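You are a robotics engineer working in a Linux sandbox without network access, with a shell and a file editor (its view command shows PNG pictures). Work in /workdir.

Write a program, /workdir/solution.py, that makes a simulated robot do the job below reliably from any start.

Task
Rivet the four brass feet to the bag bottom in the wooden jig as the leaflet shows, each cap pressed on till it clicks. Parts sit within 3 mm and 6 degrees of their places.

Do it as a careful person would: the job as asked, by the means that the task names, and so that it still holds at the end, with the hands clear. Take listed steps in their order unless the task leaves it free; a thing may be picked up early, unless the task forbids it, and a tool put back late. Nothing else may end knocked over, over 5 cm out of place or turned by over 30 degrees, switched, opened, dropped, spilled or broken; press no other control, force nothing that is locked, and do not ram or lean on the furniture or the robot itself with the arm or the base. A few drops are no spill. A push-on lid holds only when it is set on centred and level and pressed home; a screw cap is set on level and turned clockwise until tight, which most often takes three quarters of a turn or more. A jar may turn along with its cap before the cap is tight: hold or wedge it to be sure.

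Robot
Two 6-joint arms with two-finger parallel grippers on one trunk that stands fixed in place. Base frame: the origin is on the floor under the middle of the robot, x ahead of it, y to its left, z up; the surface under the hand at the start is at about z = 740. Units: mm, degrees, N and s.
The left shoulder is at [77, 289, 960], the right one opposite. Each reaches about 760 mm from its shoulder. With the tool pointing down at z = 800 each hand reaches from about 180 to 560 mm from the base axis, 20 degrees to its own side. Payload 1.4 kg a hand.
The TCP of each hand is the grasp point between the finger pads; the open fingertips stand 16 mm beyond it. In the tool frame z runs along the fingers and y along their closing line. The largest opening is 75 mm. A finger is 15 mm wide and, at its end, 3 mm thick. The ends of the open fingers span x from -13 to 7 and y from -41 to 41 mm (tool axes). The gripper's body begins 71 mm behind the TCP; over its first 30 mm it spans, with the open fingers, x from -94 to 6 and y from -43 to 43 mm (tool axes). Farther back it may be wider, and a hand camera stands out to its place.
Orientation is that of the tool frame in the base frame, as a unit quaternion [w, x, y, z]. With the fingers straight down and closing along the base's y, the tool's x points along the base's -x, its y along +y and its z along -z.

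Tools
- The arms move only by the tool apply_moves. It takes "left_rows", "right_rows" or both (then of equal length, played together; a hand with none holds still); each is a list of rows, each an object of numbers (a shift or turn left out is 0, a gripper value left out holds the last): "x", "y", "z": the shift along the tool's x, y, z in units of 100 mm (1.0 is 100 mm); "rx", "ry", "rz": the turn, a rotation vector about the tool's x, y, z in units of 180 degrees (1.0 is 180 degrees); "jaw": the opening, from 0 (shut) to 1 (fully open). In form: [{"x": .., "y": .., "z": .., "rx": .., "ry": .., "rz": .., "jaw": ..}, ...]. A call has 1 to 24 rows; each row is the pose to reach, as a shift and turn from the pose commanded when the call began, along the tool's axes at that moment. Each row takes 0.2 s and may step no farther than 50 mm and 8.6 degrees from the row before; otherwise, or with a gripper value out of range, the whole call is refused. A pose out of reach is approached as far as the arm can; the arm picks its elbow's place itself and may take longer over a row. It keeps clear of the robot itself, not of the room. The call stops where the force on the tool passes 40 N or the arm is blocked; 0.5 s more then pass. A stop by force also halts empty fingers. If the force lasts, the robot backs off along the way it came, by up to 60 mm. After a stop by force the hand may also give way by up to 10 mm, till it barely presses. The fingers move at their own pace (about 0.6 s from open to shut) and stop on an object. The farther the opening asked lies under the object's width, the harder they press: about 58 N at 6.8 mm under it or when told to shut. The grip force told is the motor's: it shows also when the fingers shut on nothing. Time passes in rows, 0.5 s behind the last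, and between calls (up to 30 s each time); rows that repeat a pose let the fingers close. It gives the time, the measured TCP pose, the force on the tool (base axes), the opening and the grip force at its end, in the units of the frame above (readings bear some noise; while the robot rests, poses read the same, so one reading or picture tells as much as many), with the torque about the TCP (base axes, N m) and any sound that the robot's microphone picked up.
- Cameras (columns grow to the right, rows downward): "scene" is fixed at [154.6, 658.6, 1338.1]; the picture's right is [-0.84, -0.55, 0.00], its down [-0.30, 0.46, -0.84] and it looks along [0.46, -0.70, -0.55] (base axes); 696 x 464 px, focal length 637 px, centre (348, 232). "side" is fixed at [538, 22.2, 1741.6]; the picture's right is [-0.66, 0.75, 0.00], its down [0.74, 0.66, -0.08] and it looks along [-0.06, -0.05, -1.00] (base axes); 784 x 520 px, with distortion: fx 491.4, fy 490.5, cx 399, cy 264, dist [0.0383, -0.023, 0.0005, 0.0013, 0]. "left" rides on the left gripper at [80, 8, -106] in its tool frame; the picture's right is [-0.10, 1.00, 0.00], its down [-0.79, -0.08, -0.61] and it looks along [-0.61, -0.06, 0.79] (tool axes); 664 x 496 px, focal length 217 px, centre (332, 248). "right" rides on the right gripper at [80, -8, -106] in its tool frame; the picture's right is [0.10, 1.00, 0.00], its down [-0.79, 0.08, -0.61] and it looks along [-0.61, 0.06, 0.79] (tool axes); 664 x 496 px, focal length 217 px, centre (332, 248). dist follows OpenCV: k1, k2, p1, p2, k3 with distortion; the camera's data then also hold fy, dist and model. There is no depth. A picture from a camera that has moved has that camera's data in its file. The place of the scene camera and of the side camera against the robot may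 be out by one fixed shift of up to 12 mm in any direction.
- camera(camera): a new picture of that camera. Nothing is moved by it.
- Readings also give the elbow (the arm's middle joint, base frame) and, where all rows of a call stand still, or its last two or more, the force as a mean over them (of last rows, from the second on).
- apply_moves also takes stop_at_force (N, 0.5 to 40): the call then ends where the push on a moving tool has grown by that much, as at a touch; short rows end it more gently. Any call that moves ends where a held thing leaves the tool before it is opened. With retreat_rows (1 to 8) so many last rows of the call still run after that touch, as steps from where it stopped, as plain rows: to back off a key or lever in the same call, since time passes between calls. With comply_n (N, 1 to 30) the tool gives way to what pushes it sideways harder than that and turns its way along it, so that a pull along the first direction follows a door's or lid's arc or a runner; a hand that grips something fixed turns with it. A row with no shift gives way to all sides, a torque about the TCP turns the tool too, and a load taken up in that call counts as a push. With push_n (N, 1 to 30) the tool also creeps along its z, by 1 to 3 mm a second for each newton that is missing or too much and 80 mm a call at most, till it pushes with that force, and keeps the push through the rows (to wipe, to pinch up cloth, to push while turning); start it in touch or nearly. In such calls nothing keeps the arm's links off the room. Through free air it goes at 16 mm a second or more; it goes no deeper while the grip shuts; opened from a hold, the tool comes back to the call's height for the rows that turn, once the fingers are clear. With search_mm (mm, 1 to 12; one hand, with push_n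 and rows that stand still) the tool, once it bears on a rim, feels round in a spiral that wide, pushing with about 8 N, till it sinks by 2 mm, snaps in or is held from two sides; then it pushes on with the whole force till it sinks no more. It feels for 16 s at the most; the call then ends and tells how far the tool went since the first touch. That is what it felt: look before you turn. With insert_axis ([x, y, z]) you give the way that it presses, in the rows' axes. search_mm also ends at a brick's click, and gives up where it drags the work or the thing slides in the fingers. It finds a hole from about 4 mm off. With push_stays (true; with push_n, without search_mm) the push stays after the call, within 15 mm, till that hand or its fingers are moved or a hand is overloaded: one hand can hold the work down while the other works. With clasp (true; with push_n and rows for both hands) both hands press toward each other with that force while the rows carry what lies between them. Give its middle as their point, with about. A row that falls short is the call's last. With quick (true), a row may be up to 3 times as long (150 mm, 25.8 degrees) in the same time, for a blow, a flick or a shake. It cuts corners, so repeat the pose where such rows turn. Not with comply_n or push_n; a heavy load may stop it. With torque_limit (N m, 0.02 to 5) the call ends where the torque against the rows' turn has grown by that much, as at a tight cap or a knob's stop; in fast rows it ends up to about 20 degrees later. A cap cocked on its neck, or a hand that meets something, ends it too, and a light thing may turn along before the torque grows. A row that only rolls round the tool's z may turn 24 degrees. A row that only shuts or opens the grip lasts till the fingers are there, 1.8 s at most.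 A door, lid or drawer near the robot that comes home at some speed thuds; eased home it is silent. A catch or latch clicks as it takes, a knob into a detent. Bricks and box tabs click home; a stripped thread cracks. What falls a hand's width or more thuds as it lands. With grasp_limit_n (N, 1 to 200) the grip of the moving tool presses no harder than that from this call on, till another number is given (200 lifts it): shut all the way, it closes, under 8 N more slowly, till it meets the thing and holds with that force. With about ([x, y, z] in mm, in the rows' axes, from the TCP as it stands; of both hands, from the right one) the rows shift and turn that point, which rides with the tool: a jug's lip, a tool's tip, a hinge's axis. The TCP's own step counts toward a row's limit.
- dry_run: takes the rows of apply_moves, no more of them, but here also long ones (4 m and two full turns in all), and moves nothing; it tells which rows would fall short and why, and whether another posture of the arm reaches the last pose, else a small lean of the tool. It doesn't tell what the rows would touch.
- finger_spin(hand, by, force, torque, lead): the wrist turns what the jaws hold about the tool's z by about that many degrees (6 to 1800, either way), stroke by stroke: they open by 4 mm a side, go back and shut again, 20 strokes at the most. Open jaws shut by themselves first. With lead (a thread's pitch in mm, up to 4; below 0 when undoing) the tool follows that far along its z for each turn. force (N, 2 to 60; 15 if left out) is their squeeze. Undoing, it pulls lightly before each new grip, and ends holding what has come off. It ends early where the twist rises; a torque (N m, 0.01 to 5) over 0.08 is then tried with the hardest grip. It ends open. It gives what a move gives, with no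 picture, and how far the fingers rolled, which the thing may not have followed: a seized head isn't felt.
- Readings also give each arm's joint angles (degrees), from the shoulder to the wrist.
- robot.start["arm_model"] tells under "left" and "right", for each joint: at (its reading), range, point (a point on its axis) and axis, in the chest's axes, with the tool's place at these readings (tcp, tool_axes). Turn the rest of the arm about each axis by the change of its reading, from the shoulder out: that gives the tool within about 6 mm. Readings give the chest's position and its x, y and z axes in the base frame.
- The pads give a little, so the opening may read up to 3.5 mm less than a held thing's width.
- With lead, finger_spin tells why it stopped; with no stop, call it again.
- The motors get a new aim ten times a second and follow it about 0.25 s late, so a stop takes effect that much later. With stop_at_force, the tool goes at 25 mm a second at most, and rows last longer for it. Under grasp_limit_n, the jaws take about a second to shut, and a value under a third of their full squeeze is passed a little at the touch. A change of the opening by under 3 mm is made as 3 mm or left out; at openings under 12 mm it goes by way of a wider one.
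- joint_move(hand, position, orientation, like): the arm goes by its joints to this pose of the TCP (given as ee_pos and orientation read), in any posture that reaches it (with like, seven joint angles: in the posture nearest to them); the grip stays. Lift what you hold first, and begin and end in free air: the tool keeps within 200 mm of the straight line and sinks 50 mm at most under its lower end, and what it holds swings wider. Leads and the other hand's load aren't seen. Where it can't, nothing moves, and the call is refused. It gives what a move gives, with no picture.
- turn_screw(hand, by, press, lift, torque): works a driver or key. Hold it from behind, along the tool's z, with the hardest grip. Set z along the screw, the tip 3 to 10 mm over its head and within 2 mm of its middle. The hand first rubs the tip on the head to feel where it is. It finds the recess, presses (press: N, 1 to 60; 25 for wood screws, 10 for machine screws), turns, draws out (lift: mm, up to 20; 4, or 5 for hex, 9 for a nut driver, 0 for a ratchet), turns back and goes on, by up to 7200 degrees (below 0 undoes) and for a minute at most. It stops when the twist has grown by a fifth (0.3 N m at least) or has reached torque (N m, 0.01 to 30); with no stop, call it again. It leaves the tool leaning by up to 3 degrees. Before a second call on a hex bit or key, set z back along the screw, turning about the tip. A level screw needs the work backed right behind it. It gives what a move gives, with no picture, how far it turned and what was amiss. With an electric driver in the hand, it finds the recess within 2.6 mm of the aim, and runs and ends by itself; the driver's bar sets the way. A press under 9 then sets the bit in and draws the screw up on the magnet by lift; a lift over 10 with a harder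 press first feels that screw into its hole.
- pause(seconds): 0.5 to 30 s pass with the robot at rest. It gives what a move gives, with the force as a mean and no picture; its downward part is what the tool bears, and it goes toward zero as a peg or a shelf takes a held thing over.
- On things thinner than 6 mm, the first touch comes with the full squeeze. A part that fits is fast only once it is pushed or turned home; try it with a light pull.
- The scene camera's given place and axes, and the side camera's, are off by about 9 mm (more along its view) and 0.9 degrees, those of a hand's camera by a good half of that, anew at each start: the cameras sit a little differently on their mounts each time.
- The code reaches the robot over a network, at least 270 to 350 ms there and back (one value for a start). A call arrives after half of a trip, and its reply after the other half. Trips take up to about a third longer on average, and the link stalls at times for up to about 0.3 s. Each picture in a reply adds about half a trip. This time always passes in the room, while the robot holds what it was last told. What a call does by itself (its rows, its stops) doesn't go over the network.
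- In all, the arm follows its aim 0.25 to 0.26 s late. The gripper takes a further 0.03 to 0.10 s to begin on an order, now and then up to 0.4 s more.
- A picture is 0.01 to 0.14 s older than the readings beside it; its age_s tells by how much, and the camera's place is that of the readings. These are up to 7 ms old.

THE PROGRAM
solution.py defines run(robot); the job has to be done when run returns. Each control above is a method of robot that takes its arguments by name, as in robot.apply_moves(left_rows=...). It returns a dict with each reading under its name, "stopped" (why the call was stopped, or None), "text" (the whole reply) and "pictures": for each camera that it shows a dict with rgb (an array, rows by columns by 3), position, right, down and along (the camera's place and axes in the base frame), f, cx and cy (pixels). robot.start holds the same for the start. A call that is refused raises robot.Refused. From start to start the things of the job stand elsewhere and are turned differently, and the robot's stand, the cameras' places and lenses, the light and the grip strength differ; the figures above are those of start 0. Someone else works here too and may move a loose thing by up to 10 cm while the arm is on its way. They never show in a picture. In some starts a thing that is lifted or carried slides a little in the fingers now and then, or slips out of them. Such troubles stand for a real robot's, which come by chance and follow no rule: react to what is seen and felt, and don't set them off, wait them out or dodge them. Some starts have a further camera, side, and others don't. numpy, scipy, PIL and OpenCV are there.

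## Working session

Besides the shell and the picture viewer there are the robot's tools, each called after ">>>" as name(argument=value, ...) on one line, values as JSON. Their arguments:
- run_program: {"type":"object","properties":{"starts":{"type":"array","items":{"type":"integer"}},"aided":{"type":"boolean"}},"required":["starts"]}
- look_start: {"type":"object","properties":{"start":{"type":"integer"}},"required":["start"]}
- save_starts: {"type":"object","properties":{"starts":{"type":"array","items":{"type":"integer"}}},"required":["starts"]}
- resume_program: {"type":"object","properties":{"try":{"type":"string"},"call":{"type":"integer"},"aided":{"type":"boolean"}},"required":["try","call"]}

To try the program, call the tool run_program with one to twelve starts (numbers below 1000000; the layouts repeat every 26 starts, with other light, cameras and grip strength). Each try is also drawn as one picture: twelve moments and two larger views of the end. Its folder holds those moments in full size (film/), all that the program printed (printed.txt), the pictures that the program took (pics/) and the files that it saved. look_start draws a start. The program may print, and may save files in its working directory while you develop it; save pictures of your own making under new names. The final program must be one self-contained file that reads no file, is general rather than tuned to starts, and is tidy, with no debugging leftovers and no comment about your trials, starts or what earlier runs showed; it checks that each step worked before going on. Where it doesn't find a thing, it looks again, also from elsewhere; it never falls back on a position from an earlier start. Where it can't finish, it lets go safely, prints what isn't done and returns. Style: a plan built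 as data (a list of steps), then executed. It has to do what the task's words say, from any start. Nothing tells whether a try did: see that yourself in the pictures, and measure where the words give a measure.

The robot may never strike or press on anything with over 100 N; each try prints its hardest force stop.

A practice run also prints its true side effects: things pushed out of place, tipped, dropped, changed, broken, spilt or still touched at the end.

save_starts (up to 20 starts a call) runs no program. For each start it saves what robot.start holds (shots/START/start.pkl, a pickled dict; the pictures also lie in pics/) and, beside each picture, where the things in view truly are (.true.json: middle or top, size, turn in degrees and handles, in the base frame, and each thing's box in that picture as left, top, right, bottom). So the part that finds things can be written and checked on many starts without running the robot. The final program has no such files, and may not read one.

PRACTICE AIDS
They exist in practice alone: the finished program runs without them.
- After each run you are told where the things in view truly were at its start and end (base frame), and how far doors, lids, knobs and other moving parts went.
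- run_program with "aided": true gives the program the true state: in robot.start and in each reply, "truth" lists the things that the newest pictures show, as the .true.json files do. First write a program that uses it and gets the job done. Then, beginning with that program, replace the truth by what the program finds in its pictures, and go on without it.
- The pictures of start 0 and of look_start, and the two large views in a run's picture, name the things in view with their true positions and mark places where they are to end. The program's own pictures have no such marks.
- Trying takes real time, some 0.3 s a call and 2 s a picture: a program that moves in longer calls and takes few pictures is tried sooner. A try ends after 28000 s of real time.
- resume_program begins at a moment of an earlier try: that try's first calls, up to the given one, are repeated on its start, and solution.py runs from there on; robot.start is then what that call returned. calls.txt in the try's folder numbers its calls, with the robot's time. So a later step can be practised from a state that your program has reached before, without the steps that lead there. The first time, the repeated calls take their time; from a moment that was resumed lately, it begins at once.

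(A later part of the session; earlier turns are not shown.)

View /workdir/v/leaf.png

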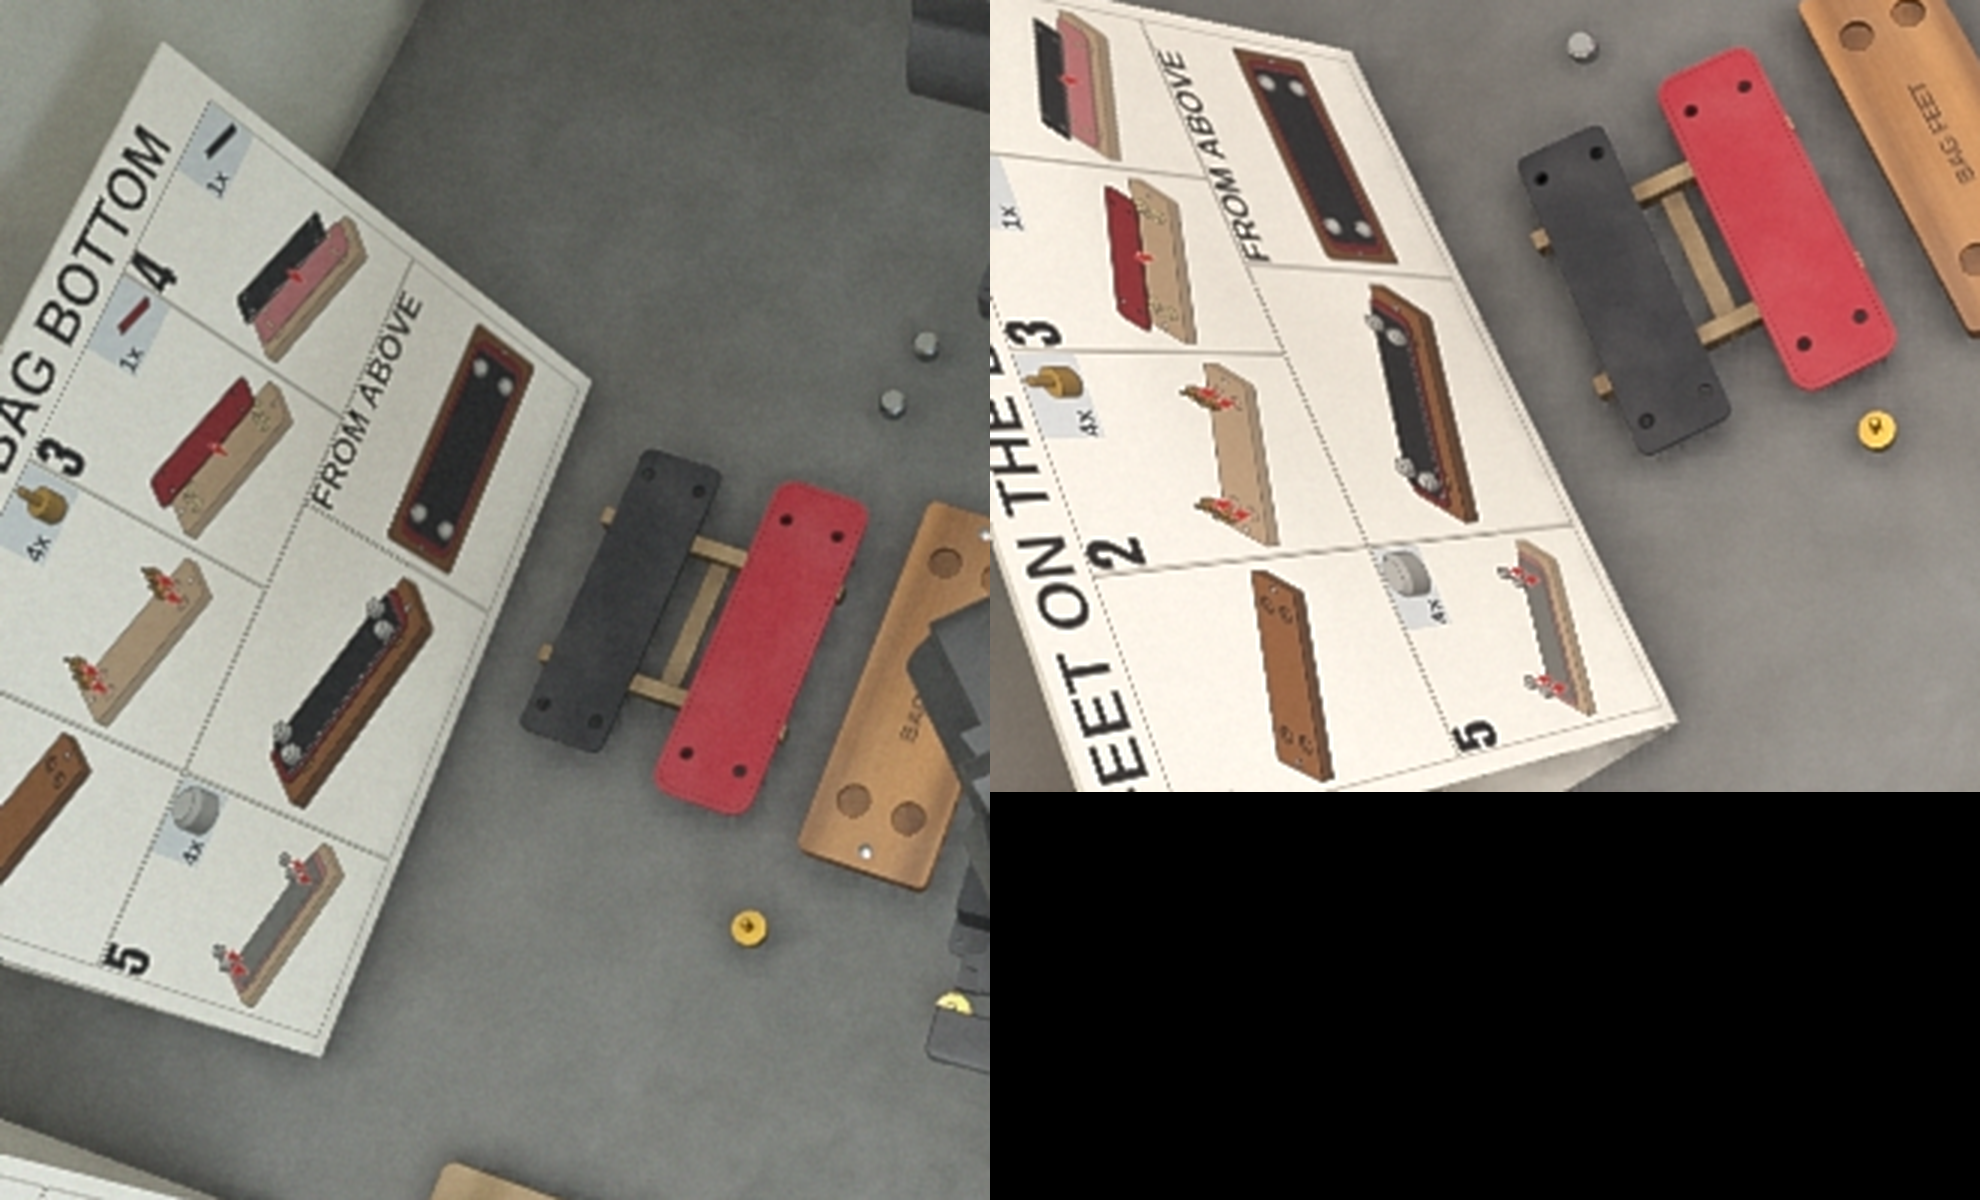

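```bash
cd /workdir; cat src/holds.py; cat src/reach.py
```

```text
Hold = namedtuple("Hold", "cost arm grip pose")
TIP_CORNERS = np.array([(FINGER_FRONT, 0.0, FINGER_TIP), (FINGER_BACK[0], 0.0, FINGER_TIP)])
PAD_MIDDLE = np.array([1.0, 0.0, 14.0])
NARROW, SELF_RIGHTING = 7.0, 31.0


def pinch(height, R, along=0.0):
    """The grip on a thing whose upright axis runs between the pads, the fingertips' ends at a height on it."""
    p = np.array([along, 0.0, 0.0]) - R @ PAD_MIDDLE
    p[2] = height - (TIP_CORNERS @ R.T)[:, 2].min()
    return Pose(p, R).inv()


def tilt_left(part, grip):
    """The least tilt at which a part can be set down from a grip: so small that it rights itself, or else one at which it rests."""
    lean = math.degrees(math.atan2(grip.R[2, 0], -grip.R[2, 2]))
    left = lean - np.clip(lean, -25.0, 40.0)
    return left if abs(left) < SELF_RIGHTING else math.copysign(min([tilt for tilt in part.resting_tilts if tilt > abs(left) - 4.0], default=180.0), lean)


def grips(thing):
    """The ways to hold a thing, as its pose in the tool frame, each with how awkward it is."""
    if isinstance(thing, Part) and not thing.upright:
        ways = [(shallowness, Pose(point) @ Pose(UP * waist, tool_axes(0.0, lean)).inv()) for waist, leans in thing.waists for lean in leans
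                for shallowness, point in ((0.0, PAD_MIDDLE - UP), (40.0, PAD_MIDDLE + 1.3 * UP))]
        ends = Pose(PAD_MIDDLE - 3.0 * UP, rot([1, 0, 0], 90.0) @ rot(UP, 90.0)) @ Pose(-UP * thing.height / 2)
        return [(shallowness + (tilt_left(thing, grip) / 15.0) ** 2, grip) for shallowness, grip in ways] + [(39.0, ends)]
    if isinstance(thing, Part):
        return [((lean / 20.0) ** 2, pinch(thing.pinch_height, tool_axes(0.0, lean))) for lean in range(0, 51, 5)]
    if isinstance(thing, Rest):
        return [((lean / 25.0) ** 2 + 0.1 * (depth + 10.0) + abs(along + 45.0) / 50.0, pinch(depth, tool_axes(90.0, lean)) @ Pose((rail, -along, 0.0)))
                for lean in range(0, 46, 5) for rail in (-45.0, 45.0)
                for along, depth in ((-62.0, -10.0), (-45.0, -10.0), (-28.0, -10.0), (-3.0, -6.0), (0.0, -6.0), (3.0, -6.0))]
    end = thing.slabs[0].half[0] - 18.0
    return [(((lean + 10.0) / 25.0) ** 2 + min((roll / 4.0) ** 2, abs(roll) / 1.5) + 2.5 * math.sqrt(abs(along) / 40.0) + 1.5 * (4.5 - depth),
             pinch(thing.height - depth - thing.width / 2 * abs(math.sin(math.radians(roll))), tool_axes(0.0, lean, roll), along))
            for lean in range(-35, 31, 5) for roll in range(-12, 13, 3) for along in (-end, -20.0, 0.0, 20.0, end) for depth in (4.5, thing.height - 0.8)]


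def face_grips(plate):
    """The ways to pinch a plate by its faces at a long edge, the fingers a little steeper than it lies."""
    return [((lean / 25.0) ** 2 + ((slant - 8.0) / 8.0) ** 2 + abs(along) / 30.0 + (10.0 - depth) / 2.0 + raised / 3.0,
             Pose(FINGER_TIP * UP) @ Pose((along, side * (depth - plate.width / 2), plate.height / 2 + raised), tool_axes(0.0, lean, side * (90.0 - slant))).inv())
            for side in (1.0, -1.0) for lean in range(-30, 31, 10) for slant in (0.0, 8.0, 16.0, 24.0)
            for along in (-30.0, 0.0, 30.0) for depth in (10.0, 7.0) for raised in (0.0, 3.0)]


def upward(tool):
    """The steepest way up that keeps to the planes of the pads."""
    return unit(UP - tool.R[2, 1] * tool.R[:, 1])


def room(tool, opening, things):
    """How much room the gripper has to spare; it needs more the farther from the fingertips."""
    points = gripper_points(opening)
    need, points = 0.04 * np.linalg.norm(points[:, ::2] - PAD_MIDDLE[::2], axis=1), tool(points)
    return min((points[:, 2] - need).min() - TABLE_Z, gap_between(points, things, need + 1.0, 12.0))


def best_turn(arm, thing, pose, grip, opening, things, lift=0.0, spare=6.0, in_place=False):
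    """Of the thing's turns, the best pose to hold it in, with its cost (infinite where there is none).

    A part that is yet to be set down turns about the upright, anything else about its own axis."""
    things = [other for other in things if other is not thing]
    axis = pose.R[:, 2] if in_place or isinstance(thing, Plate) else UP
    options = []
    for turn in thing.turns:
        turned = pose.moved(turn=axis * turn)
        q = arm.joints(turned @ grip.inv(), spare)
        if q is not None:
            options.append((arm.strain(q), turned))
    best = (math.inf, None)
    for cost, turned in sorted(options, key=lambda option: option[0]):
        if cost >= best[0]:
            break
        tool = turned @ grip.inv()
        if arm.joints(tool.moved(upward(tool) * (30.0 + thing.height))) is not None and room(tool.moved(UP * lift), opening, things) > 0.0:
            crowding = 1.0 / (0.3 + max(room(tool.moved(UP * (lift + 5.0)), opening + 4.0, things), 0.0) / 2.0)
            eye = tool(arm.calibration.mount.p)
            hidden = 1.0 - unhidden(turned(thing.hull[::7]) + UP * 2.0, eye, things).mean()
            best = min(best, (cost + crowding + 3.0 * hidden, turned), key=lambda option: option[0])
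    return best


def best_hold(arms, thing, seat, things, most=math.inf, fall=4.0, ways=grips):
    """The best way to take a thing to a seat in one go, with the thing's pose as the grip takes it; it has no arm where there is none.

    A plate may be let go so far above its seat as fall says."""
    best = Hold(most, None, None, None)
    lift = 0.0 if isinstance(thing, Part) else fall
    for awkward, grip in sorted(ways(thing), key=lambda option: option[0]):
        jaws = thing.jaws(grip)
        for arm in arms:
            if awkward < best.cost:
                cost, turned = best_turn(arm, thing, thing.pose, grip, jaws.approach, things, in_place=True)
                if turned is None and isinstance(thing, Part):
                    cost, turned = best_turn(arm, thing, thing.pose, grip, jaws.width + NARROW, things, 1.0, in_place=True)
                    cost += 3.0
                if seat and awkward + cost < best.cost:
                    cost += best_turn(arm, thing, seat, thing.squeezed(grip), jaws.release, things, lift)[0]
                if awkward + cost < best.cost:
                    best = Hold(awkward + cost, arm, grip, turned)
    return best


def best_press(arms, cap, things):
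    """The best way to stand the front edge of the shut fingertips on a cap."""
    grips = [((lean / 20.0) ** 2, Pose(TIP_CORNERS[0]) @ Pose((-1.0, 0.0, cap.height), tool_axes(0.0, lean)).inv()) for lean in range(10, 41, 5)]
    options = [(awkward, arm, grip, *best_turn(arm, cap, cap.pose, grip, 0.0, things)) for awkward, grip in grips for arm in arms]
    return min((Hold(awkward + cost, pose and arm, grip, pose) for awkward, arm, grip, cost, pose in options), key=lambda hold: hold.cost)


class Slides:
    """The ways along which the rest can be slid with its load, on a grid of shifts and turns from its home."""
    GRID = np.stack(np.meshgrid(np.arange(-160.0, 31.0, 10.0), np.arange(-240.0, 241.0, 10.0), np.arange(-60.0, 61.0, 6.0), indexing="ij"), axis=-1)
    WEIGHTS = np.array([1.0, 1.0, 2.5])
    MOVES = np.indices((3, 3, 3)).transpose(1, 2, 3, 0) - 1
    STEPS = np.linalg.norm(MOVES * (GRID[1, 1, 1] - GRID[0, 0, 0]) * WEIGHTS, axis=3)

    def __init__(self, rest, things):
        self.rest, self.load = rest, [thing for thing in things if rest.carries(thing)]
        self.fixed = [thing for thing in things if thing is not rest and thing not in self.load]
        gaps = self.gaps(rest.hull[::2], self.fixed)
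        for plate in self.load:
            gaps = np.minimum(gaps, self.gaps((rest.pose.inv() @ plate.pose)(plate.hull[::2]), self.fixed))
        self.start = self.cell(rest.pose)
        toll = np.where(gaps > min(gaps[self.start] - 1.0, 6.0), 2.0 * np.maximum(16.0 - gaps, 0.0), np.inf)
        self.lengths, before = np.full(toll.shape, np.inf), None
        self.lengths[self.start] = 0.0
        while not np.array_equal(self.lengths, before):
            before = self.lengths
            self.lengths = np.minimum(before, ndimage.grey_erosion(before, structure=-self.STEPS, mode="nearest") + toll)

    def gaps(self, points, things):
        """The least distance from these points of the rest to the things, all over the grid."""
        distances = np.min([thing.distance(MAP) for thing in things], axis=0)
        turned = [self.rest.home.moved(turn=UP * turn)(points) - MAP[0, 0] for turn in self.GRID[0, 0, :, 2]]
        return np.stack([ndimage.map_coordinates(distances, np.moveaxis(self.GRID[:, :, :1, :2] + at[:, :2], -1, 0) / CELL, order=0).min(axis=2)
                         for at in turned], axis=2)

    def cell(self, pose, among=True):
        misfit = np.linalg.norm((self.GRID - self.rest.home.offset_to(pose)[[0, 1, 5]]) * self.WEIGHTS, axis=3)
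        return np.unravel_index(np.where(among, misfit, np.inf).argmin(), misfit.shape)

    def pose(self, cell):
        x, y, turn = self.GRID[cell]
        return self.rest.home.moved((x, y, 0.0), UP * turn)

    def way(self, cell):
        """The poses from the rest's own to a cell."""
        way, lengths = [], np.pad(self.lengths, 1, constant_values=np.inf)
        while cell != self.start:
            way.append(self.pose(cell))
            around = lengths[tuple(slice(k, k + 3) for k in cell)] + np.where(self.STEPS > 0, self.STEPS, np.inf)
            cell = tuple(cell + self.MOVES.reshape(-1, 3)[around.argmin()])
        return [self.rest.pose] + way[::-1]

    def riders(self, pose):
        """The load as it lies with the rest at a pose."""
        return [type(plate)(pose @ self.rest.pose.inv() @ plate.pose) for plate in self.load]

    def best_drag(self, arms, way):
        """The best way to hold a rail all along a way."""
        best = Hold(math.inf, None, None, None)
        for awkward, grip in sorted(grips(self.rest), key=lambda option: option[0]):
            for arm in arms if awkward < best[0] else ():
                tools = [pose @ grip.inv() for pose in way[:-1:2] + way[-1:]]
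                postures = [arm.joints(tool, 4.0) for tool in tools]
                if all(q is not None for q in postures) and awkward + max(map(arm.strain, postures)) < best[0]:
                    ends = [best_turn(arm, self.rest, pose, grip, self.rest.crosswise.approach, self.fixed + self.riders(pose))[0] for pose in (way[0], way[-1])]
                    cost = awkward + max(*map(arm.strain, postures), *ends)
                    if cost < best[0] and all(room(tool, self.rest.width, self.fixed) > 2.0 for tool in tools):
                        best = Hold(cost, arm, grip, way[0])
        return best

    def best_for(self, arms, plate, seat, most):
        """The slide after which a plate on the rest goes best to its seat, if that costs under most: the way and the hold."""
        holds = [(awkward + best_turn(arm, plate, seat, grip, plate.crosswise.release, self.fixed, 4.0)[0], arm, grip.inv())
                 for awkward, grip in sorted(grips(plate), key=lambda option: option[0]) if awkward < 2.1 for arm in arms]
        holds = sorted((hold for hold in holds if hold[0] < 4.0), key=lambda hold: hold[0])[:14:2]
        cells = {(rows[min(k, len(rows) - 1)], y, turn) for y, turn in np.ndindex(self.lengths.shape[1:]) if y % 2 == 0
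                 for rows in [np.flatnonzero(np.isfinite(self.lengths[:, y, turn]))] for k in (1, 4) if len(rows)}

        def promise(cell):
            pose = self.riders(self.pose(cell))[self.load.index(plate)].pose
            postures = [(cost, arm, arm.joints(turned @ tool, 6.0)) for turned in (pose, pose.moved(turn=UP * 180.0)) for cost, arm, tool in holds
                        if np.linalg.norm((pose.p - arm_base(arm.hand))[:2]) < 680.0]
            return min([cost + arm.strain(q) for cost, arm, q in postures if q is not None], default=math.inf) + self.lengths[cell] / 120.0

        best = (most, None)
        for _, cell in sorted((promise(cell), cell) for cell in cells)[:30:2]:
            way, bother = self.way(cell), self.lengths[cell] / 120.0
            riders = self.riders(way[-1])
            cost = bother + best_hold(arms, riders[self.load.index(plate)], seat, self.fixed + riders + [Rest(way[-1])], best[0] - bother)[0]
            if cost < best[0] - 0.5:
                drag = self.best_drag(arms, way)
                best = min(best, (cost + 0.3 * drag.cost, (way, drag)), key=lambda option: option[0])
        return best[1]
SIGHT_LINE = rot([0, 1, 0], -13.0) @ UP
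ASIDE, RESTING = np.array([300.0, 430.0, 930.0]), np.array([310.0, 170.0, 940.0])


def gap_between(points, things, need=0.0, table=40.0):
    """The least distance from these points to the things, less what each point needs; distances over table don't matter."""
    need, gap = need * np.ones(len(points)), table
    for thing in things:
        near = ((np.linalg.norm(points - thing.pose.p, axis=1) - need < thing.extent + gap)
                & (points[:, 2] - need < thing.pose(thing.hull)[:, 2].max() + gap))
        if near.any():
            gap = min(gap, (thing.distance(points[near]) - need[near]).min())
    return gap


def clearance(points, things):
    """The least distance from these points to the table and the things."""
    return gap_between(points, things, 0.0, points[:, 2].min() - TABLE_Z)


def azimuth(arm, point):
    x, y, _ = point - arm_base(arm.hand)
    return math.degrees(math.atan2(y, x))


def outline_of(arm, opening=None):
    """Points of the gripper and of what it holds, in the tool frame."""
    points = gripper_points(max(arm.opening, arm.jaw) if opening is None else opening)
    return np.vstack([points, arm.grip(arm.load.hull)]) if arm.load else points


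def raised(arm, pose, height):
    """Joint readings for the pose lifted to a height, and drawn toward the shoulder as far as reach demands."""
    inward = -heading(azimuth(arm, pose.p))
    rise = max(height - pose.p[2], 0.0)
    choices = (arm.joints(pose.moved(UP * rise + inward * rise * share)) for share in (0.0, 0.15, 0.4, 0.8))
    return next((q for q in choices if q is not None), None)


def rise(arm, height, way=UP):
    q = raised(arm, arm.tool.moved((way - UP) * height), arm.tool.p[2] + way[2] * height)
    if q is not None:
        arm.follow([q], 12.0, True)


def travel(arm, goal, things, margin=15.0):
    """Takes the tool to a pose through free air, over the things if need be."""
    things = [thing for thing in things if thing is not arm.load]
    points, here, end = outline_of(arm), arm.tool, arm.joints(goal)
    if end is None:
        raise Trouble(f"the {arm.hand} arm does not reach")
    room = [clearance(pose(points), things) - 1.0 for pose in (here, goal)]

    def clear(start, stop):
        for q in arm.between(start, stop, 12.0):
            pose = arm.calibration.tool(q, 0.0)
            wanted = min(margin, *(gap + 0.25 * np.linalg.norm(pose.p - at.p) for gap, at in zip(room, (here, goal))))
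            if clearance(pose(points), things) < wanted - 1.0:
                return False
        return True

    for height in TABLE_Z + np.array([0.0, 75.0, 100.0, 130.0, 170.0]):
        stops = [arm.q] + [raised(arm, pose, height) for pose in (here, goal) if pose.p[2] < height - 5.0] + [end]
        if all(q is not None for q in stops) and all(clear(*leg) for leg in zip(stops, stops[1:])):
            return arm.follow(stops[1:], 30.0)
    raise Trouble(f"no free way for the {arm.hand} arm")


def viewpoint(arm, target, distance, things, swing=0.0, lean=15.0):
    """A tool pose that shows the target clear of the fingers, about as swung from the arm's plane and as leant as asked."""
    points = outline_of(arm)
    choices = [(0.4 * abs(s - swing) + abs(l - lean), s, l) for s in range(-75, 76, 15) for l in range(-10, 46, 5)]
    for _, s, l in sorted(choices):
        R = tool_axes(azimuth(arm, target) + s * SIDE[arm.hand], l)
        pose = Pose(target - R @ (distance * SIGHT_LINE + arm.calibration.mount.p), R)
        if arm.joints(pose, 12.0) is not None and clearance(pose(points), [t for t in things if t is not arm.load]) > 25.0:
            return pose
    return None


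def park(arm, things, place=ASIDE):
    place = place * (1.0, SIDE[arm.hand], 1.0)
    if np.linalg.norm(arm.tool.p - place) > 60.0:
        travel(arm, Pose(place, tool_axes(azimuth(arm, place))), things)
```

```bash
cd /workdir; cat src/hands.py; cat src/devlog.py; cat st.py
```

```text
FEELERS = np.vstack([np.zeros((2, 3)), ring(1.6, 5)[0][[0, 2, 4, 1, 3]]])


def spread_in(R, shifts, turns):
    """The covariance of a pose from its spreads along and about the axes R."""
    root = np.kron(np.eye(2), R) * np.concatenate([shifts, turns])
    return root @ root.T


def refit(bench, views, thing, reach):
    """Sets a lying thing's pose by close views; tells whether they show it within reach of its place."""
    if not views:
        return False
    if isinstance(thing, Part):
        rough, _ = best_pose(views, thing, [thing.pose], grid(reach, 0.7))
        pose, share, count = fit_thing(views, thing, rough, bench.things, lying(2.0, 4.0), (3, 2, 2))
    elif thing.tilt > 15.0:
        pose, share, count = fit_thing(views, thing, thing.pose, bench.things, np.full(6, 1.0), (3, 2, 2))
    else:
        pose, share, count = find_flat(views, thing, thing.pose, bench.things, reach, 4.0)
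    if share >= 0.55 and count >= 10:
        thing.pose = pose
    return thing.pose is pose


def is_gone(bench, views, part):
    """Whether the views show a part's place without the part."""
    _, share, count = fit_thing(views, part, part.pose, bench.things, (1.0, 1.0, 1.0, 4.0, 4.0, 1e-3), (2, 2))
    return count > 60 and share < 0.45


def look_at(bench, arm, target, distance, swing=0.0, lean=15.0):
    """A list of one view of the target, or of none where the arm has no viewpoint for it."""
    pose = viewpoint(arm, np.array(target, float), distance, bench.things, swing, lean)
    if pose is None:
        return []
    travel(arm, pose, bench.things)
    return [bench.look(arm)]


def see_load(bench, arm):
    """Looks whether the held thing has slid or swung in the fingers, and measures how it sits there now."""
    thing, view = arm.load, bench.look(arm)
    axes, pads = arm.tool.R, arm.tool(PAD_MIDDLE)
    swung = [Pose(pads).moved(turn=axes[:, 1] * angle) @ Pose(-pads) @ thing.pose for angle in (0, -4, 4, -8, 8, -13, 13, -20, 20)]
    if isinstance(thing, Part) and thing.tilt > 60.0:
        return
    if isinstance(thing, Part):
        options = [(evidence(view, thing, [bench.jig], pose.moved(-UP * drop)) - 0.1 * k, pose.moved(-UP * drop))
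                   for k, pose in enumerate(swung) for drop in range(-3, 11)]
        score, slid = max(options, key=lambda option: option[0])
        if score > max(score for score, _ in options[1:6]) + 4.0:
            pose, share, _ = fit_thing([view], thing, slid, [], spread_in(axes, (0.5, 0.3, 1.0), (0.3, 2.0, 0.3)), (2, 2))
            thing.pose = pose if share > 0.55 else thing.pose
    else:
        spread = spread_in(axes, (2.0, 0.6, 1.0), (2.0, 2.0, 1.0))
        pose, share, _ = fit_thing([view], thing, thing.pose, bench.things, spread, (4, 3, 2, 2))
        if share < 0.65:
            rough, _ = best_pose([view], thing, swung, grid(12.0, 1.0, axes.T[::2]))
            slid, better, _ = fit_thing([view], thing, rough, bench.things, spread, (3, 2, 2))
            pose = slid if better > share + 0.15 else pose
        thing.pose = pose
    arm.grip = arm.tool.inv() @ thing.pose


def take(bench, thing, hold):
    """Looks, and closes on the thing; raises Lost where it is gone."""
    arm, jaws, thing.pose = hold.arm, thing.jaws(hold.grip), hold.pose
    others = [other for other in bench.things if other is not thing]

    def tool(height):
        closed = thing.pose @ hold.grip.inv()
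        return closed.moved(upward(closed) * height)

    arm.jaw = jaws.approach if room(tool(0.0), jaws.approach, others) > 0.0 else jaws.width + NARROW
    travel(arm, tool(30.0 + thing.height), bench.things)
    seen = refit(bench, [bench.look(arm)], thing, 12.0)
    if not seen:
        if not refit(bench, look_at(bench, arm, thing.pose.p, 200.0), thing, 12.0):
            raise Lost(thing)
        travel(arm, tool(30.0 + thing.height), bench.things)
    arm.glide(tool(14.0), 8.0)
    if seen and not refit(bench, [bench.look(arm, False)], thing, 3.0):
        arm.glide(tool(30.0 + thing.height))
        if not refit(bench, [bench.look(arm)], thing, 3.0):
            raise Lost(thing)
        arm.glide(tool(14.0), 8.0)
    arm.settle(tool(0.0), 1.3)
    arm.balks.append(arm.q)
    if arm.miss(tool(0.0)) > 4.5:
        raise Trouble(f"the fingers do not get to the {thing.name}")
    if isinstance(thing, Plate) or thing.tilt > 45.0:
        if room(tool(-1.5), arm.jaw, others) < 0.0:
            arm.glide(tool(-4.0), 3.0, True)
        elif arm.tool.p[2] > tool(1.0).p[2]:
            arm.glide(tool(-1.5), 3.0, True)
    arm.grasp(thing.squeeze)
    grip = arm.tool.inv() @ thing.pose
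    grip.p[1] = hold.grip.p[1]
    arm.load, arm.grip = thing, thing.squeezed(grip)
    arm.check_load()
    arm.balks.pop()
    spread = spread_in(arm.tool.R, (1.5, 0.4, 0.8), (0.3, 0.3, 1.0)) if isinstance(thing, Part) else lying(2.0, 2.0)
    view = bench.look(arm)
    pose, share, _ = fit_thing([view], thing, thing.pose, bench.things, spread, (3, 2, 2))
    if share > 0.5:
        thing.pose, arm.grip = pose, arm.tool.inv() @ pose


def lift(bench, arm):
    arm.glide(arm.tool.moved(UP * 22.0), 8.0)
    see_load(bench, arm)


def let_go(arm):
    """Opens the fingers and lifts them clear."""
    opening, arm.load = arm.load.jaws(arm.grip).release, None
    arm.set_jaw(opening)
    rise(arm, 30.0, upward(arm.tool))


def put(bench, arm, place, entry=0.0):
    """Sets the held thing down at a place that it enters over the last entry millimetres, and keeps hold of it."""
    thing, release = arm.load, arm.load.jaws(arm.grip).release
    others = [other for other in bench.things if other is not thing]
    drop = 4 if isinstance(thing, Part) else 9 if entry else 16

    def plan():
        for tilt in (0.0, 12.0, -12.0) if isinstance(thing, Part) and not entry else (0.0,):
            turned = best_turn(arm, thing, place @ Pose(R=rot(arm.grip.R[1], tilt)), arm.grip, release, others, drop, 1.0)[1]
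            if turned:
                return turned
        raise Trouble(f"the {thing.name} can't be brought to its place as it is held")

    def tool(height, aside=0.0):
        return seat.moved(UP * height + aside) @ arm.grip.inv()

    def lowest():
        return next((height for height in range(drop) if room(tool(height), release, others) > -1.0), drop)

    def is_feasible():
        return arm.joints(tool(entry + 7.0)) is not None and room(tool(max(entry + 7.0, drop)), release, others) > -3.0

    def hover(aside):
        nonlocal seat
        for _ in range(3):
            if not is_feasible():
                seat = plan()
                travel(arm, tool(entry + 20.0), bench.things)
            arm.glide(tool(max(entry + 7.0, lowest() + 4.0), aside), 5.0)
            see_load(bench, arm)
            if is_feasible():
                return arm.settle(tool(max(entry + 3.0, lowest()), aside), 0.9 if entry else 3.0)
        raise Trouble(f"the {thing.name} keeps sliding in the fingers")

    seat, clicks = plan(), arm.clicks
    travel(arm, tool(entry + 20.0), bench.things)
    see_load(bench, arm)
    for misses, aside in enumerate(FEELERS):
        hover(aside)
        end = lowest()
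        arm.glide(tool(end - 2.5, aside), 3.0, True)
        see_load(bench, arm)
        if not entry or arm.clicks > clicks or (thing.pose.p - seat.p)[2] < max((0.4 + 0.05 * misses) * entry, end + 2.0):
            return
    raise Trouble(f"the {thing.name} does not go into its place")


def press_home(bench, hold):
    """Stands the shut fingertips on a cap and presses till it clicks."""
    arm = hold.arm
    arm.jaw, clicks = 0.0, arm.clicks

    def tool(height):
        return hold.pose.moved(UP * height) @ hold.grip.inv()

    travel(arm, tool(25.0), bench.things)
    bench.look(arm)
    arm.settle(tool(8.0), 1.3)
    arm.glide(tool(-3.0), 3.0, True)
    if arm.clicks == clicks:
        arm.press(TIP_CORNERS[0], (14.0, 19.0, 25.0))
    if arm.clicks == clicks:
        arm.balks.append(arm.q)
    rise(arm, 30.0)


def slide(bench, slides, way, hold):
    """Takes the rest by a rail and slides it along a way, with the plates that lie on it."""
    arm, rest = hold.arm, bench.rest
    places = [rest.pose.inv() @ plate.pose for plate in slides.load]
    take(bench, rest, hold)
    try:
        line = [arm.calibration.joints(pose.moved(UP * 0.5) @ arm.grip.inv()) for pose in way[1:]]
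        arm.follow([q for q in line if q is not None], 8.0, True)
        arm.settle(way[-1].moved(UP * 0.5) @ arm.grip.inv(), 2.5, 2, True)
        let_go(arm)
    finally:
        rest.pose = flat_pose(*rest.pose.p[:2], REST_Z, rest.pose.yaw)
        for plate, place in zip(slides.load, places):
            plate.pose = rest.pose @ place
    views = look_at(bench, arm, rest.pose.p, 220.0, 0.0, 25.0)
    for thing in [rest] + slides.load:
        refit(bench, views, thing, 12.0)


def sits_at(thing, seat):
    """Whether a thing's pose is that of its seat, however it is turned there."""
    points = HOLES if isinstance(thing, Plate) else np.outer((0.3, 0.7), UP * thing.height)
    misfit = np.abs(thing.pose(points)[:, None] - seat(points) - 0.8 * UP).max(axis=2).min(axis=1)
    return misfit.max() < 3.0


def from_two_sides(bench, arm, point):
    return [view for swing in (30.0, -30.0) for view in look_at(bench, arm, point, 180.0, swing)]


def measure(bench, views, thing):
    """Measures how a thing that was set down lies; tells whether it is seen there."""
    rough, _ = best_pose(views, thing, [thing.pose.moved(UP * rise) for rise in np.arange(0.0, thing.entry + 1.0, 1.5)], grid(5.0, 1.0))
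    spread = (2.0, 2.0, 2.0, 3.0, 3.0, 1e-3 if isinstance(thing, Part) else 2.0)
    thing.pose, share, _ = max((fit_thing(views, thing, pose, bench.things, spread, (3, 2, 2)) for pose in (thing.pose, rough)), key=lambda fit: fit[1])
    return share >= (0.72 if isinstance(thing, Foot) else 0.55) and not wrong_colour(views, thing, thing.pose, bench.things)


def inspect(bench, arm, thing):
    if not measure(bench, from_two_sides(bench, arm, thing.pose.p), thing):
        raise Lost(thing)
import pickle, traceback, time as _time
np.set_printoptions(precision=2, suppress=True, linewidth=220)
_LOG = open('log.txt', 'w')
_S = dict(n=0, depth=0, view=None, bench=None, pic=0, job=None)
def LOG(*a):
    print(' ' * _S['depth'] + ' '.join(str(x) for x in a), file=_LOG, flush=True)
def TRUTH():
    t = _S.get('truth')
    t = t.get('things', t) if isinstance(t, dict) else t or []
    LOG('TRUTH', [(x['name'][-9:], x['centre'], x.get('yaw'), x.get('tilt')) for x in t if any(w in x['name'] for w in ('foot', 'cap', 'bottom', 'rest'))])
def _overlay():
    v, b = _S['view'], _S['bench']
    if v is None: return
    _S['view'] = None
    im = cv2.resize(np.clip(v.image[:380], 0, 255).astype(np.uint8), None, fx=2, fy=2, interpolation=cv2.INTER_CUBIC)
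    for t in b.things:
        if hasattr(t, 'edges'):
            for p in v.project(visible_edges(v, t, b.things).placed(t.pose).points):
                cv2.circle(im, (int((p[0] * 2 + .5) * 16), int((p[1] * 2 + .5) * 16)), 11, (0, 255, 0), -1, cv2.LINE_AA, 4)
    cv2.imwrite('o_%03d.jpg' % _S['n'], im[..., ::-1], [1, 88])
    _VIEWS.append(dict(truth=_S.get('truth'), n=_S['n'], pic=_S['pic'], p=v.pose.p, R=v.pose.R, hidden=np.packbits(v.hidden), things=[(type(t).__name__, t.pose.p.copy(), t.pose.R.copy()) for t in b.things]))
_VIEWS = []; _WR = []
class _Proxy:
    def __init__(s, r): s.r = r; s.start = r.start; s.Refused = r.Refused
    def __getattr__(s, name):
        def call(**k):
            _overlay(); _S['n'] += 1
            rep = getattr(s.r, name)(**k)
            if name == 'camera':
                _S['pic'] += 1
                _S['truth'] = rep.get('truth')
                if 'heard' in rep['text']: LOG('CAMERA #%d' % _S['n'], [x for x in rep['text'].split('\n') if 'heard' in x])
            else:
                _WR.append((_S['n'], name, {a: b for a, b in k.items() if not a.endswith('rows')}, {a: b for a, b in rep.items() if a.startswith(('left_', 'right_'))}, [(a.hand, a.aim.p, a.aim.R) for a in _S['job'].arms], k.get('left_rows', [0])[-1], k.get('right_rows', [0])[-1]))
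                h = 'left' if 'left_rows' in k else k.get('hand', 'right')
                o = {a: b for a, b in k.items() if not a.endswith('rows') and a not in ('hand', 'like', 'orientation')}
                extra = [x for x in rep['text'].split('\n') if not x.startswith(('left_', 'right_', 't:', 'chest', 'truth', 'left joints', 'right joints'))]
                _S['last'] = '#%d t%.0f F%s w%.1f g%.0f' % (_S['n'], rep['t'], np.array(rep[h + '_ft_force']).round(), rep[h + '_grip_width'], rep[h + '_grip_force'])
                if o or rep['stopped'] or extra: LOG('CALL', _S['last'], {a: (np.round(b, 2).tolist()) for a, b in o.items()}, extra, rep[h + '_ee_pos'])
            return rep
        return call
def _wrap(owner, name, before=None, after=None):
    ns = owner if isinstance(owner, dict) else None
    f = ns[name] if ns else getattr(owner, name)
    def g(*a, **k):
        if before: LOG(before(*a, **k))
        _S['depth'] += 1 if before else 0
        try: r = f(*a, **k)
        except Trouble as e:
            LOG('!!', name, repr(e)); raise
        finally: _S['depth'] -= 1 if before else 0
        if after:
            t = after(r, *a, **k)
            if t: LOG(t)
        return r
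    if ns: ns[name] = g
    else: setattr(owner, name, g)
def _tl(T): return 'lean%.0f roll%.0f yaw%.0f' % (math.degrees(math.asin(-T.R[2, 0])), math.degrees(math.asin(T.R[2, 1])), (T.yaw + 360) % 360 - 180)
def _look(r, b, arm, *a, **k):
    _S['view'], _S['bench'] = r, b
    return 'look #%d %s' % (_S['n'], 'anchored' if getattr(r, 'anchored', 0) else '')
_G = globals()
_wrap(Bench, 'look', None, _look)
_wrap(Bench, 'fit_camera', None, lambda r, b, v, *a: '  cam %s share %.2f n%d' % (r[0], r[2], r[3]))
_wrap(Arm, 'glide', None, lambda r, arm, goal, *a, **k: 'glide %s to %s err %s' % (_S['last'], goal.p.round(1), goal.offset_to(arm.tool)))
_wrap(Arm, 'play', None, lambda r, arm, *a, **k: 'push %s %s' % (_S['last'], arm.tool.p) if arm.force[2] > 7 else None)
_wrap(_G, 'press_home', lambda b, h: 'PRESS %s cost %.1f %s' % (h.arm.hand, h.cost, _tl(h.pose @ h.grip.inv())))
_wrap(Bench, 'find_stray', None, lambda r, *a: 'stray %s' % (r and (r.pose.p.round(1), r.pose.R[:, 2], round(r.tilt)),))
_wrap(_G, 'fit_thing', None, lambda r, views, thing, base, *a, **k: '  fit %s %s d%s share %.2f n%d' % (thing.name, r[0].p.round(1), thing.pose.offset_to(r[0]), r[1], r[2]) if len(views) <= 2 and _S['depth'] > 1 else None)
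_wrap(_G, 'take', lambda b, thing, h: 'TAKE %s %s at %s cost %.1f %s grip %s q %s' % (h.arm.hand, thing.name, thing.pose.p.round(), h.cost, _tl(h.pose @ h.grip.inv()), h.grip.p.round(1), h.arm.joints(h.pose @ h.grip.inv()).round()))
_wrap(_G, 'put', lambda b, arm, seat, *a: 'PUT %s at %s' % (arm.load.name, seat.p.round(1)))
_wrap(_G, 'slide', lambda b, s, way, h: 'SLIDE to %s' % b.rest.home.offset_to(way[-1]).round())
_wrap(_G, 'see_load', None, lambda r, b, arm, *a: '  load at %s tilt %.1f grip %s' % (arm.load.pose.p.round(1), arm.load.tilt, arm.grip.p))
_wrap(Job, 'confirm', lambda j, arm, t, seat: 'confirm', lambda r, j, arm, t, seat: 'CONFIRMED %s %s tilt %.1f' % (t.name, t.pose.p - seat.p, t.tilt))
_wrap(Job, 'recover', lambda j, t: 'RECOVER #%d %r' % (_S['n'], t), lambda *a: TRUTH())
_wrap(Job, 'standing', None, lambda r, j, k: 'standing %s' % [(p.pose.p.round().tolist(), round(p.tilt)) for p in r])
import sys as _sys, types as _types, base64 as _b64
_M = _sys.modules['solmod'] = _types.ModuleType('solmod')
for _k, _v in list(_G.items()):
    if isinstance(_v, type) and _v.__module__ == Pose.__module__ and _k != 'Pose' : _v.__module__ = 'solmod'; setattr(_M, _k, _v)
Pose.__module__ = 'solmod'; _M.Pose = Pose
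def _save(j, s):
    keep = [(a.robot, a.reply) for a in j.arms]
    for a in j.arms: a.robot, a.reply = None, {k: v for k, v in a.reply.items() if k not in ('pictures', 'truth')}
    pickle.dump((j, PLAN.index(s)), open('state_%d.pkl' % _S['n'], 'wb'))
    for a, k in zip(j.arms, keep): a.robot, a.reply = k
def _begin(j, s, *a):
    _S['job'] = j; _S['step'] = s; _save(j, s)
    return '== %s #%d' % (s.goal, _S['n'])
_wrap(_G, 'attempt', _begin)
_wrap(Job, 'recover', None, lambda r, j, t: _save(j, _S['step']))
_run = run

def run(robot):
    pickle.dump(robot.start, open('start.pkl', 'wb'))
    t0 = _time.process_time()
    proxy = _Proxy(robot)
    if 'RESUME' in _G:
        job, first = pickle.loads(_b64.b64decode(RESUME))
        for a in job.arms: a.robot, a.balks = proxy, getattr(a, 'balks', [])
        _G['Job'] = lambda robot: job
        PLAN[:] = PLAN[first:] if not STEPS else PLAN[first:first + STEPS] + PLAN[-1:]
        _S['n'] = FIRST_CALL
    try: _run(proxy)
    except Exception:
        LOG(traceback.format_exc()); print(traceback.format_exc()[-300:])
    TRUTH(); _overlay(); pickle.dump(_VIEWS, open('views.pkl', 'wb')); pickle.dump(_WR, open('wrench.pkl', 'wb'))
    print('calls', _S['n'], 'cpu %.0f' % (_time.process_time() - t0))
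from ld import *
import sys,types
_M=sys.modules['solmod']=types.ModuleType('solmod');_M.__dict__.update({k:v for k,v in globals().items() if isinstance(v,type)})
def state(run,n):
    return pickle.load(open(f'/workdir/runs/{run}/state_{n}.pkl','rb'))[0]
```

```bash
cd /workdir; cp solution.py solution_048.py; cp -r src src_048; sed -n 1,110p src/things.py; cat ld.py; grep -n "def strain" -A12 src/arm.py
```

```text
ANY, DARK, BRIGHT = (0.0, 0.0, 0.0), (-0.33, -0.33, -0.33), (0.33, 0.33, 0.33)
WOOD, PALE_WOOD = (0.55, 0.0, -1.0), (0.6, 0.3, -0.3)
RED, BRASS = (0.5, -0.9, 0.0), (0.3, 0.5, -0.95)
HOLES = np.array([(x, y, 0.0) for y in (16.0, -16.0) for x in (75.0, -75.0)])
Jaws = namedtuple("Jaws", "approach width release")


class Slab:
    """An upright prism whose outline is a rounded rectangle or a circle."""

    def __init__(self, length, width, radius, bottom, top, x=0.0, y=0.0):
        self.half, self.radius = np.array([length, width]) / 2, radius
        self.bottom, self.top, self.at = bottom, top, np.array([x, y, 0.0])
        self.outline, self.out = ring(radius, 12 + 2 * int(radius)) if length == 2 * radius else rounded_outline(length, width, radius)
        self.outline = self.outline + self.at

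    def distance(self, points):
        flat = np.abs(points[..., :2] - self.at[:2]) - self.half + self.radius
        across = np.linalg.norm(np.maximum(flat, 0), axis=-1) + np.minimum(flat.max(axis=-1), 0) - self.radius
        along = np.maximum(self.bottom - points[..., 2], points[..., 2] - self.top)
        return np.hypot(np.maximum(across, 0), np.maximum(along, 0)) + np.minimum(np.maximum(across, along), 0)

    def corners(self):
        return np.vstack([self.outline + UP * self.bottom, self.outline + UP * self.top])

    def facing(self, eye):
        """How squarely the wall at each outline point faces the eye."""
        sight = eye - self.outline - UP * self.top
        return np.sum(sight * self.out, axis=1) / np.linalg.norm(sight, axis=1)

    def silhouette(self, eye, tint):
        wall, along = self.facing(eye) > 0, np.cross(UP, self.out)
        top = Edges(self.outline + UP * self.top, along, np.where(wall[:, None], -UP, -self.out), tint)
        bottom = Edges(self.outline + UP * self.bottom, along, np.where(wall[:, None], UP, -self.out), tint)
        return top[wall != (eye[2] > self.top)] + bottom[wall != (eye[2] < self.bottom)]

    def flanks(self, eye, tint):
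        """The two lines at which a round slab's wall turns out of sight."""
        range_ = max(np.linalg.norm(eye[:2]), self.radius)
        heights = np.arange(self.bottom + 1.5, self.top - 1.0, 1.5 * np.linalg.norm(eye) / range_)[range_ > 0.4 * abs(eye[2])].ravel()
        outs = [heading(math.degrees(math.atan2(eye[1], eye[0]) + side * math.acos(self.radius / range_))) for side in (1, -1)]
        left, right = (Edges(self.radius * out + np.outer(heights, UP), UP, -out, tint) for out in outs)
        return left + right


def disc(radius, bottom, top):
    return Slab(2 * radius, 2 * radius, radius, bottom, top)


def is_endwise(grip):
    """Whether the fingers close along the held thing's own upright axis."""
    return abs(grip.R[1, 2]) > 0.7


class Thing:
    """Something on the table: slabs at a pose."""
    slabs = ()

    def __init__(self, pose, slabs=None):
        self.pose = pose
        self.slabs = slabs or self.slabs
        self.hull = np.vstack([slab.corners() for slab in self.slabs])
        self.extent = np.linalg.norm(self.hull, axis=1).max()

    def distance(self, points, pose=None):
        local = (pose or self.pose).inv()(points)
        return np.min([slab.distance(local) for slab in self.slabs], axis=0)

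    def jaws(self, grip):
        """The openings at which the fingers come to the thing in a grip, hold it and leave it."""
        return self.endwise if is_endwise(grip) else self.crosswise

    def squeezed(self, grip):
        """How the thing sits in a grip once the pads have squared it."""
        if not is_endwise(grip):
            return grip
        across = np.sign(grip.R[1, 2]) * np.array([0.0, 1.0, 0.0])
        turn = from_rotvec(np.degrees(np.cross(grip.R[:, 2], across)))
        return Pose(grip.p * (1.0, 0.0, 1.0) - across * self.height / 2, turn @ grip.R)

    @property
    def tilt(self):
        return math.degrees(math.acos(np.clip(self.pose.R[2, 2], -1, 1)))


class Jig(Thing):
    """Its origin is the middle of its top."""
    name, height, pocket_radius, pocket_depth = "jig", 16.0, 9.55, 5.35
    slabs = (Slab(219.2, 74.55, 5.0, -15.4, -0.25),)

    def edges(self, eye, up):
        slab = self.slabs[0]
        sight = eye - slab.outline
        slant = np.degrees(np.arctan2(np.sum(sight * slab.out, axis=1), sight[:, 2]))
        edges = level_edges(slab.outline + 0.75 * slab.out + 0.5 * UP, -slab.out, WOOD)[(slant < -3.0) & (slant > -58.0)]
        edges = edges + Edges(slab.outline + UP * slab.bottom, np.cross(UP, slab.out), UP, WOOD)[slant > 12.0]
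        edges = edges + level_edges(slab.outline + UP * slab.top, -slab.out, BRIGHT)[slab.facing(eye) > 0.3]
        for hole in HOLES:
            rim, out = ring(self.pocket_radius, 24, hole)
            floor = level_edges(rim - UP * self.pocket_depth, -out, BRIGHT)
            edges = edges + level_edges(rim, out, BRIGHT) + floor[np.sum((eye - rim) * out, axis=1) < -0.5 * eye[2]]
        return edges


class Plate(Thing):
    """Its origin is the middle of its underside."""
    turns, squeeze = (0.0, 180.0), 15.0

    def edges(self, eye, up):
        edges = self.outline_edges(eye, up)
from dev import *
def srcs(names): return '\n\n'.join(open(f'/workdir/src/{n}.py').read() for n in names if os.path.exists(f'/workdir/src/{n}.py'))
MODS=['kin','vis','things','gripper','arm','bench','reach','holds','hands','job']
for _n in MODS:
    if os.path.exists(f'/workdir/src/{_n}.py'): exec(compile(open(f'/workdir/src/{_n}.py').read(),f'/workdir/src/{_n}.py','exec'))
179:    def strain(self, q):
180-        """How awkward a posture is: a wrist far from straight, an elbow near to it, or much like one in which the arm has balked."""
181-        wariness = sum(4.0 for balked in self.balks if np.abs(q - balked).max() < 14.0)
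182-        return ((q[4] - 90.0) / 50.0) ** 2 + (q[5] / 110.0) ** 2 + (q[3] / 85.0) ** 4 + (max(55.0 - q[2], 0.0) / 15.0) ** 2 + wariness
183-
184-    def play(self, path, **options):
185-        """Commands these joint angles, one to a row; tells why it was stopped, if it was."""
186-        poses = [Pose(*forward(self.hand, q)) for q in path]
187-        for first in range(0, len(poses), 24):
188-            part = poses[first:first + 24]
189-            steps = [self.aim.inv() @ pose for pose in part]
190-            rows = [dict(zip(ROW_KEYS, map(float, [*step.p / 100, *rotvec(step.R) / 180, self.jaw / FULL_OPENING]))) for step in steps]
191-            self.read(self.robot.apply_moves(**{f"{self.hand}_rows": rows}, **options))
```

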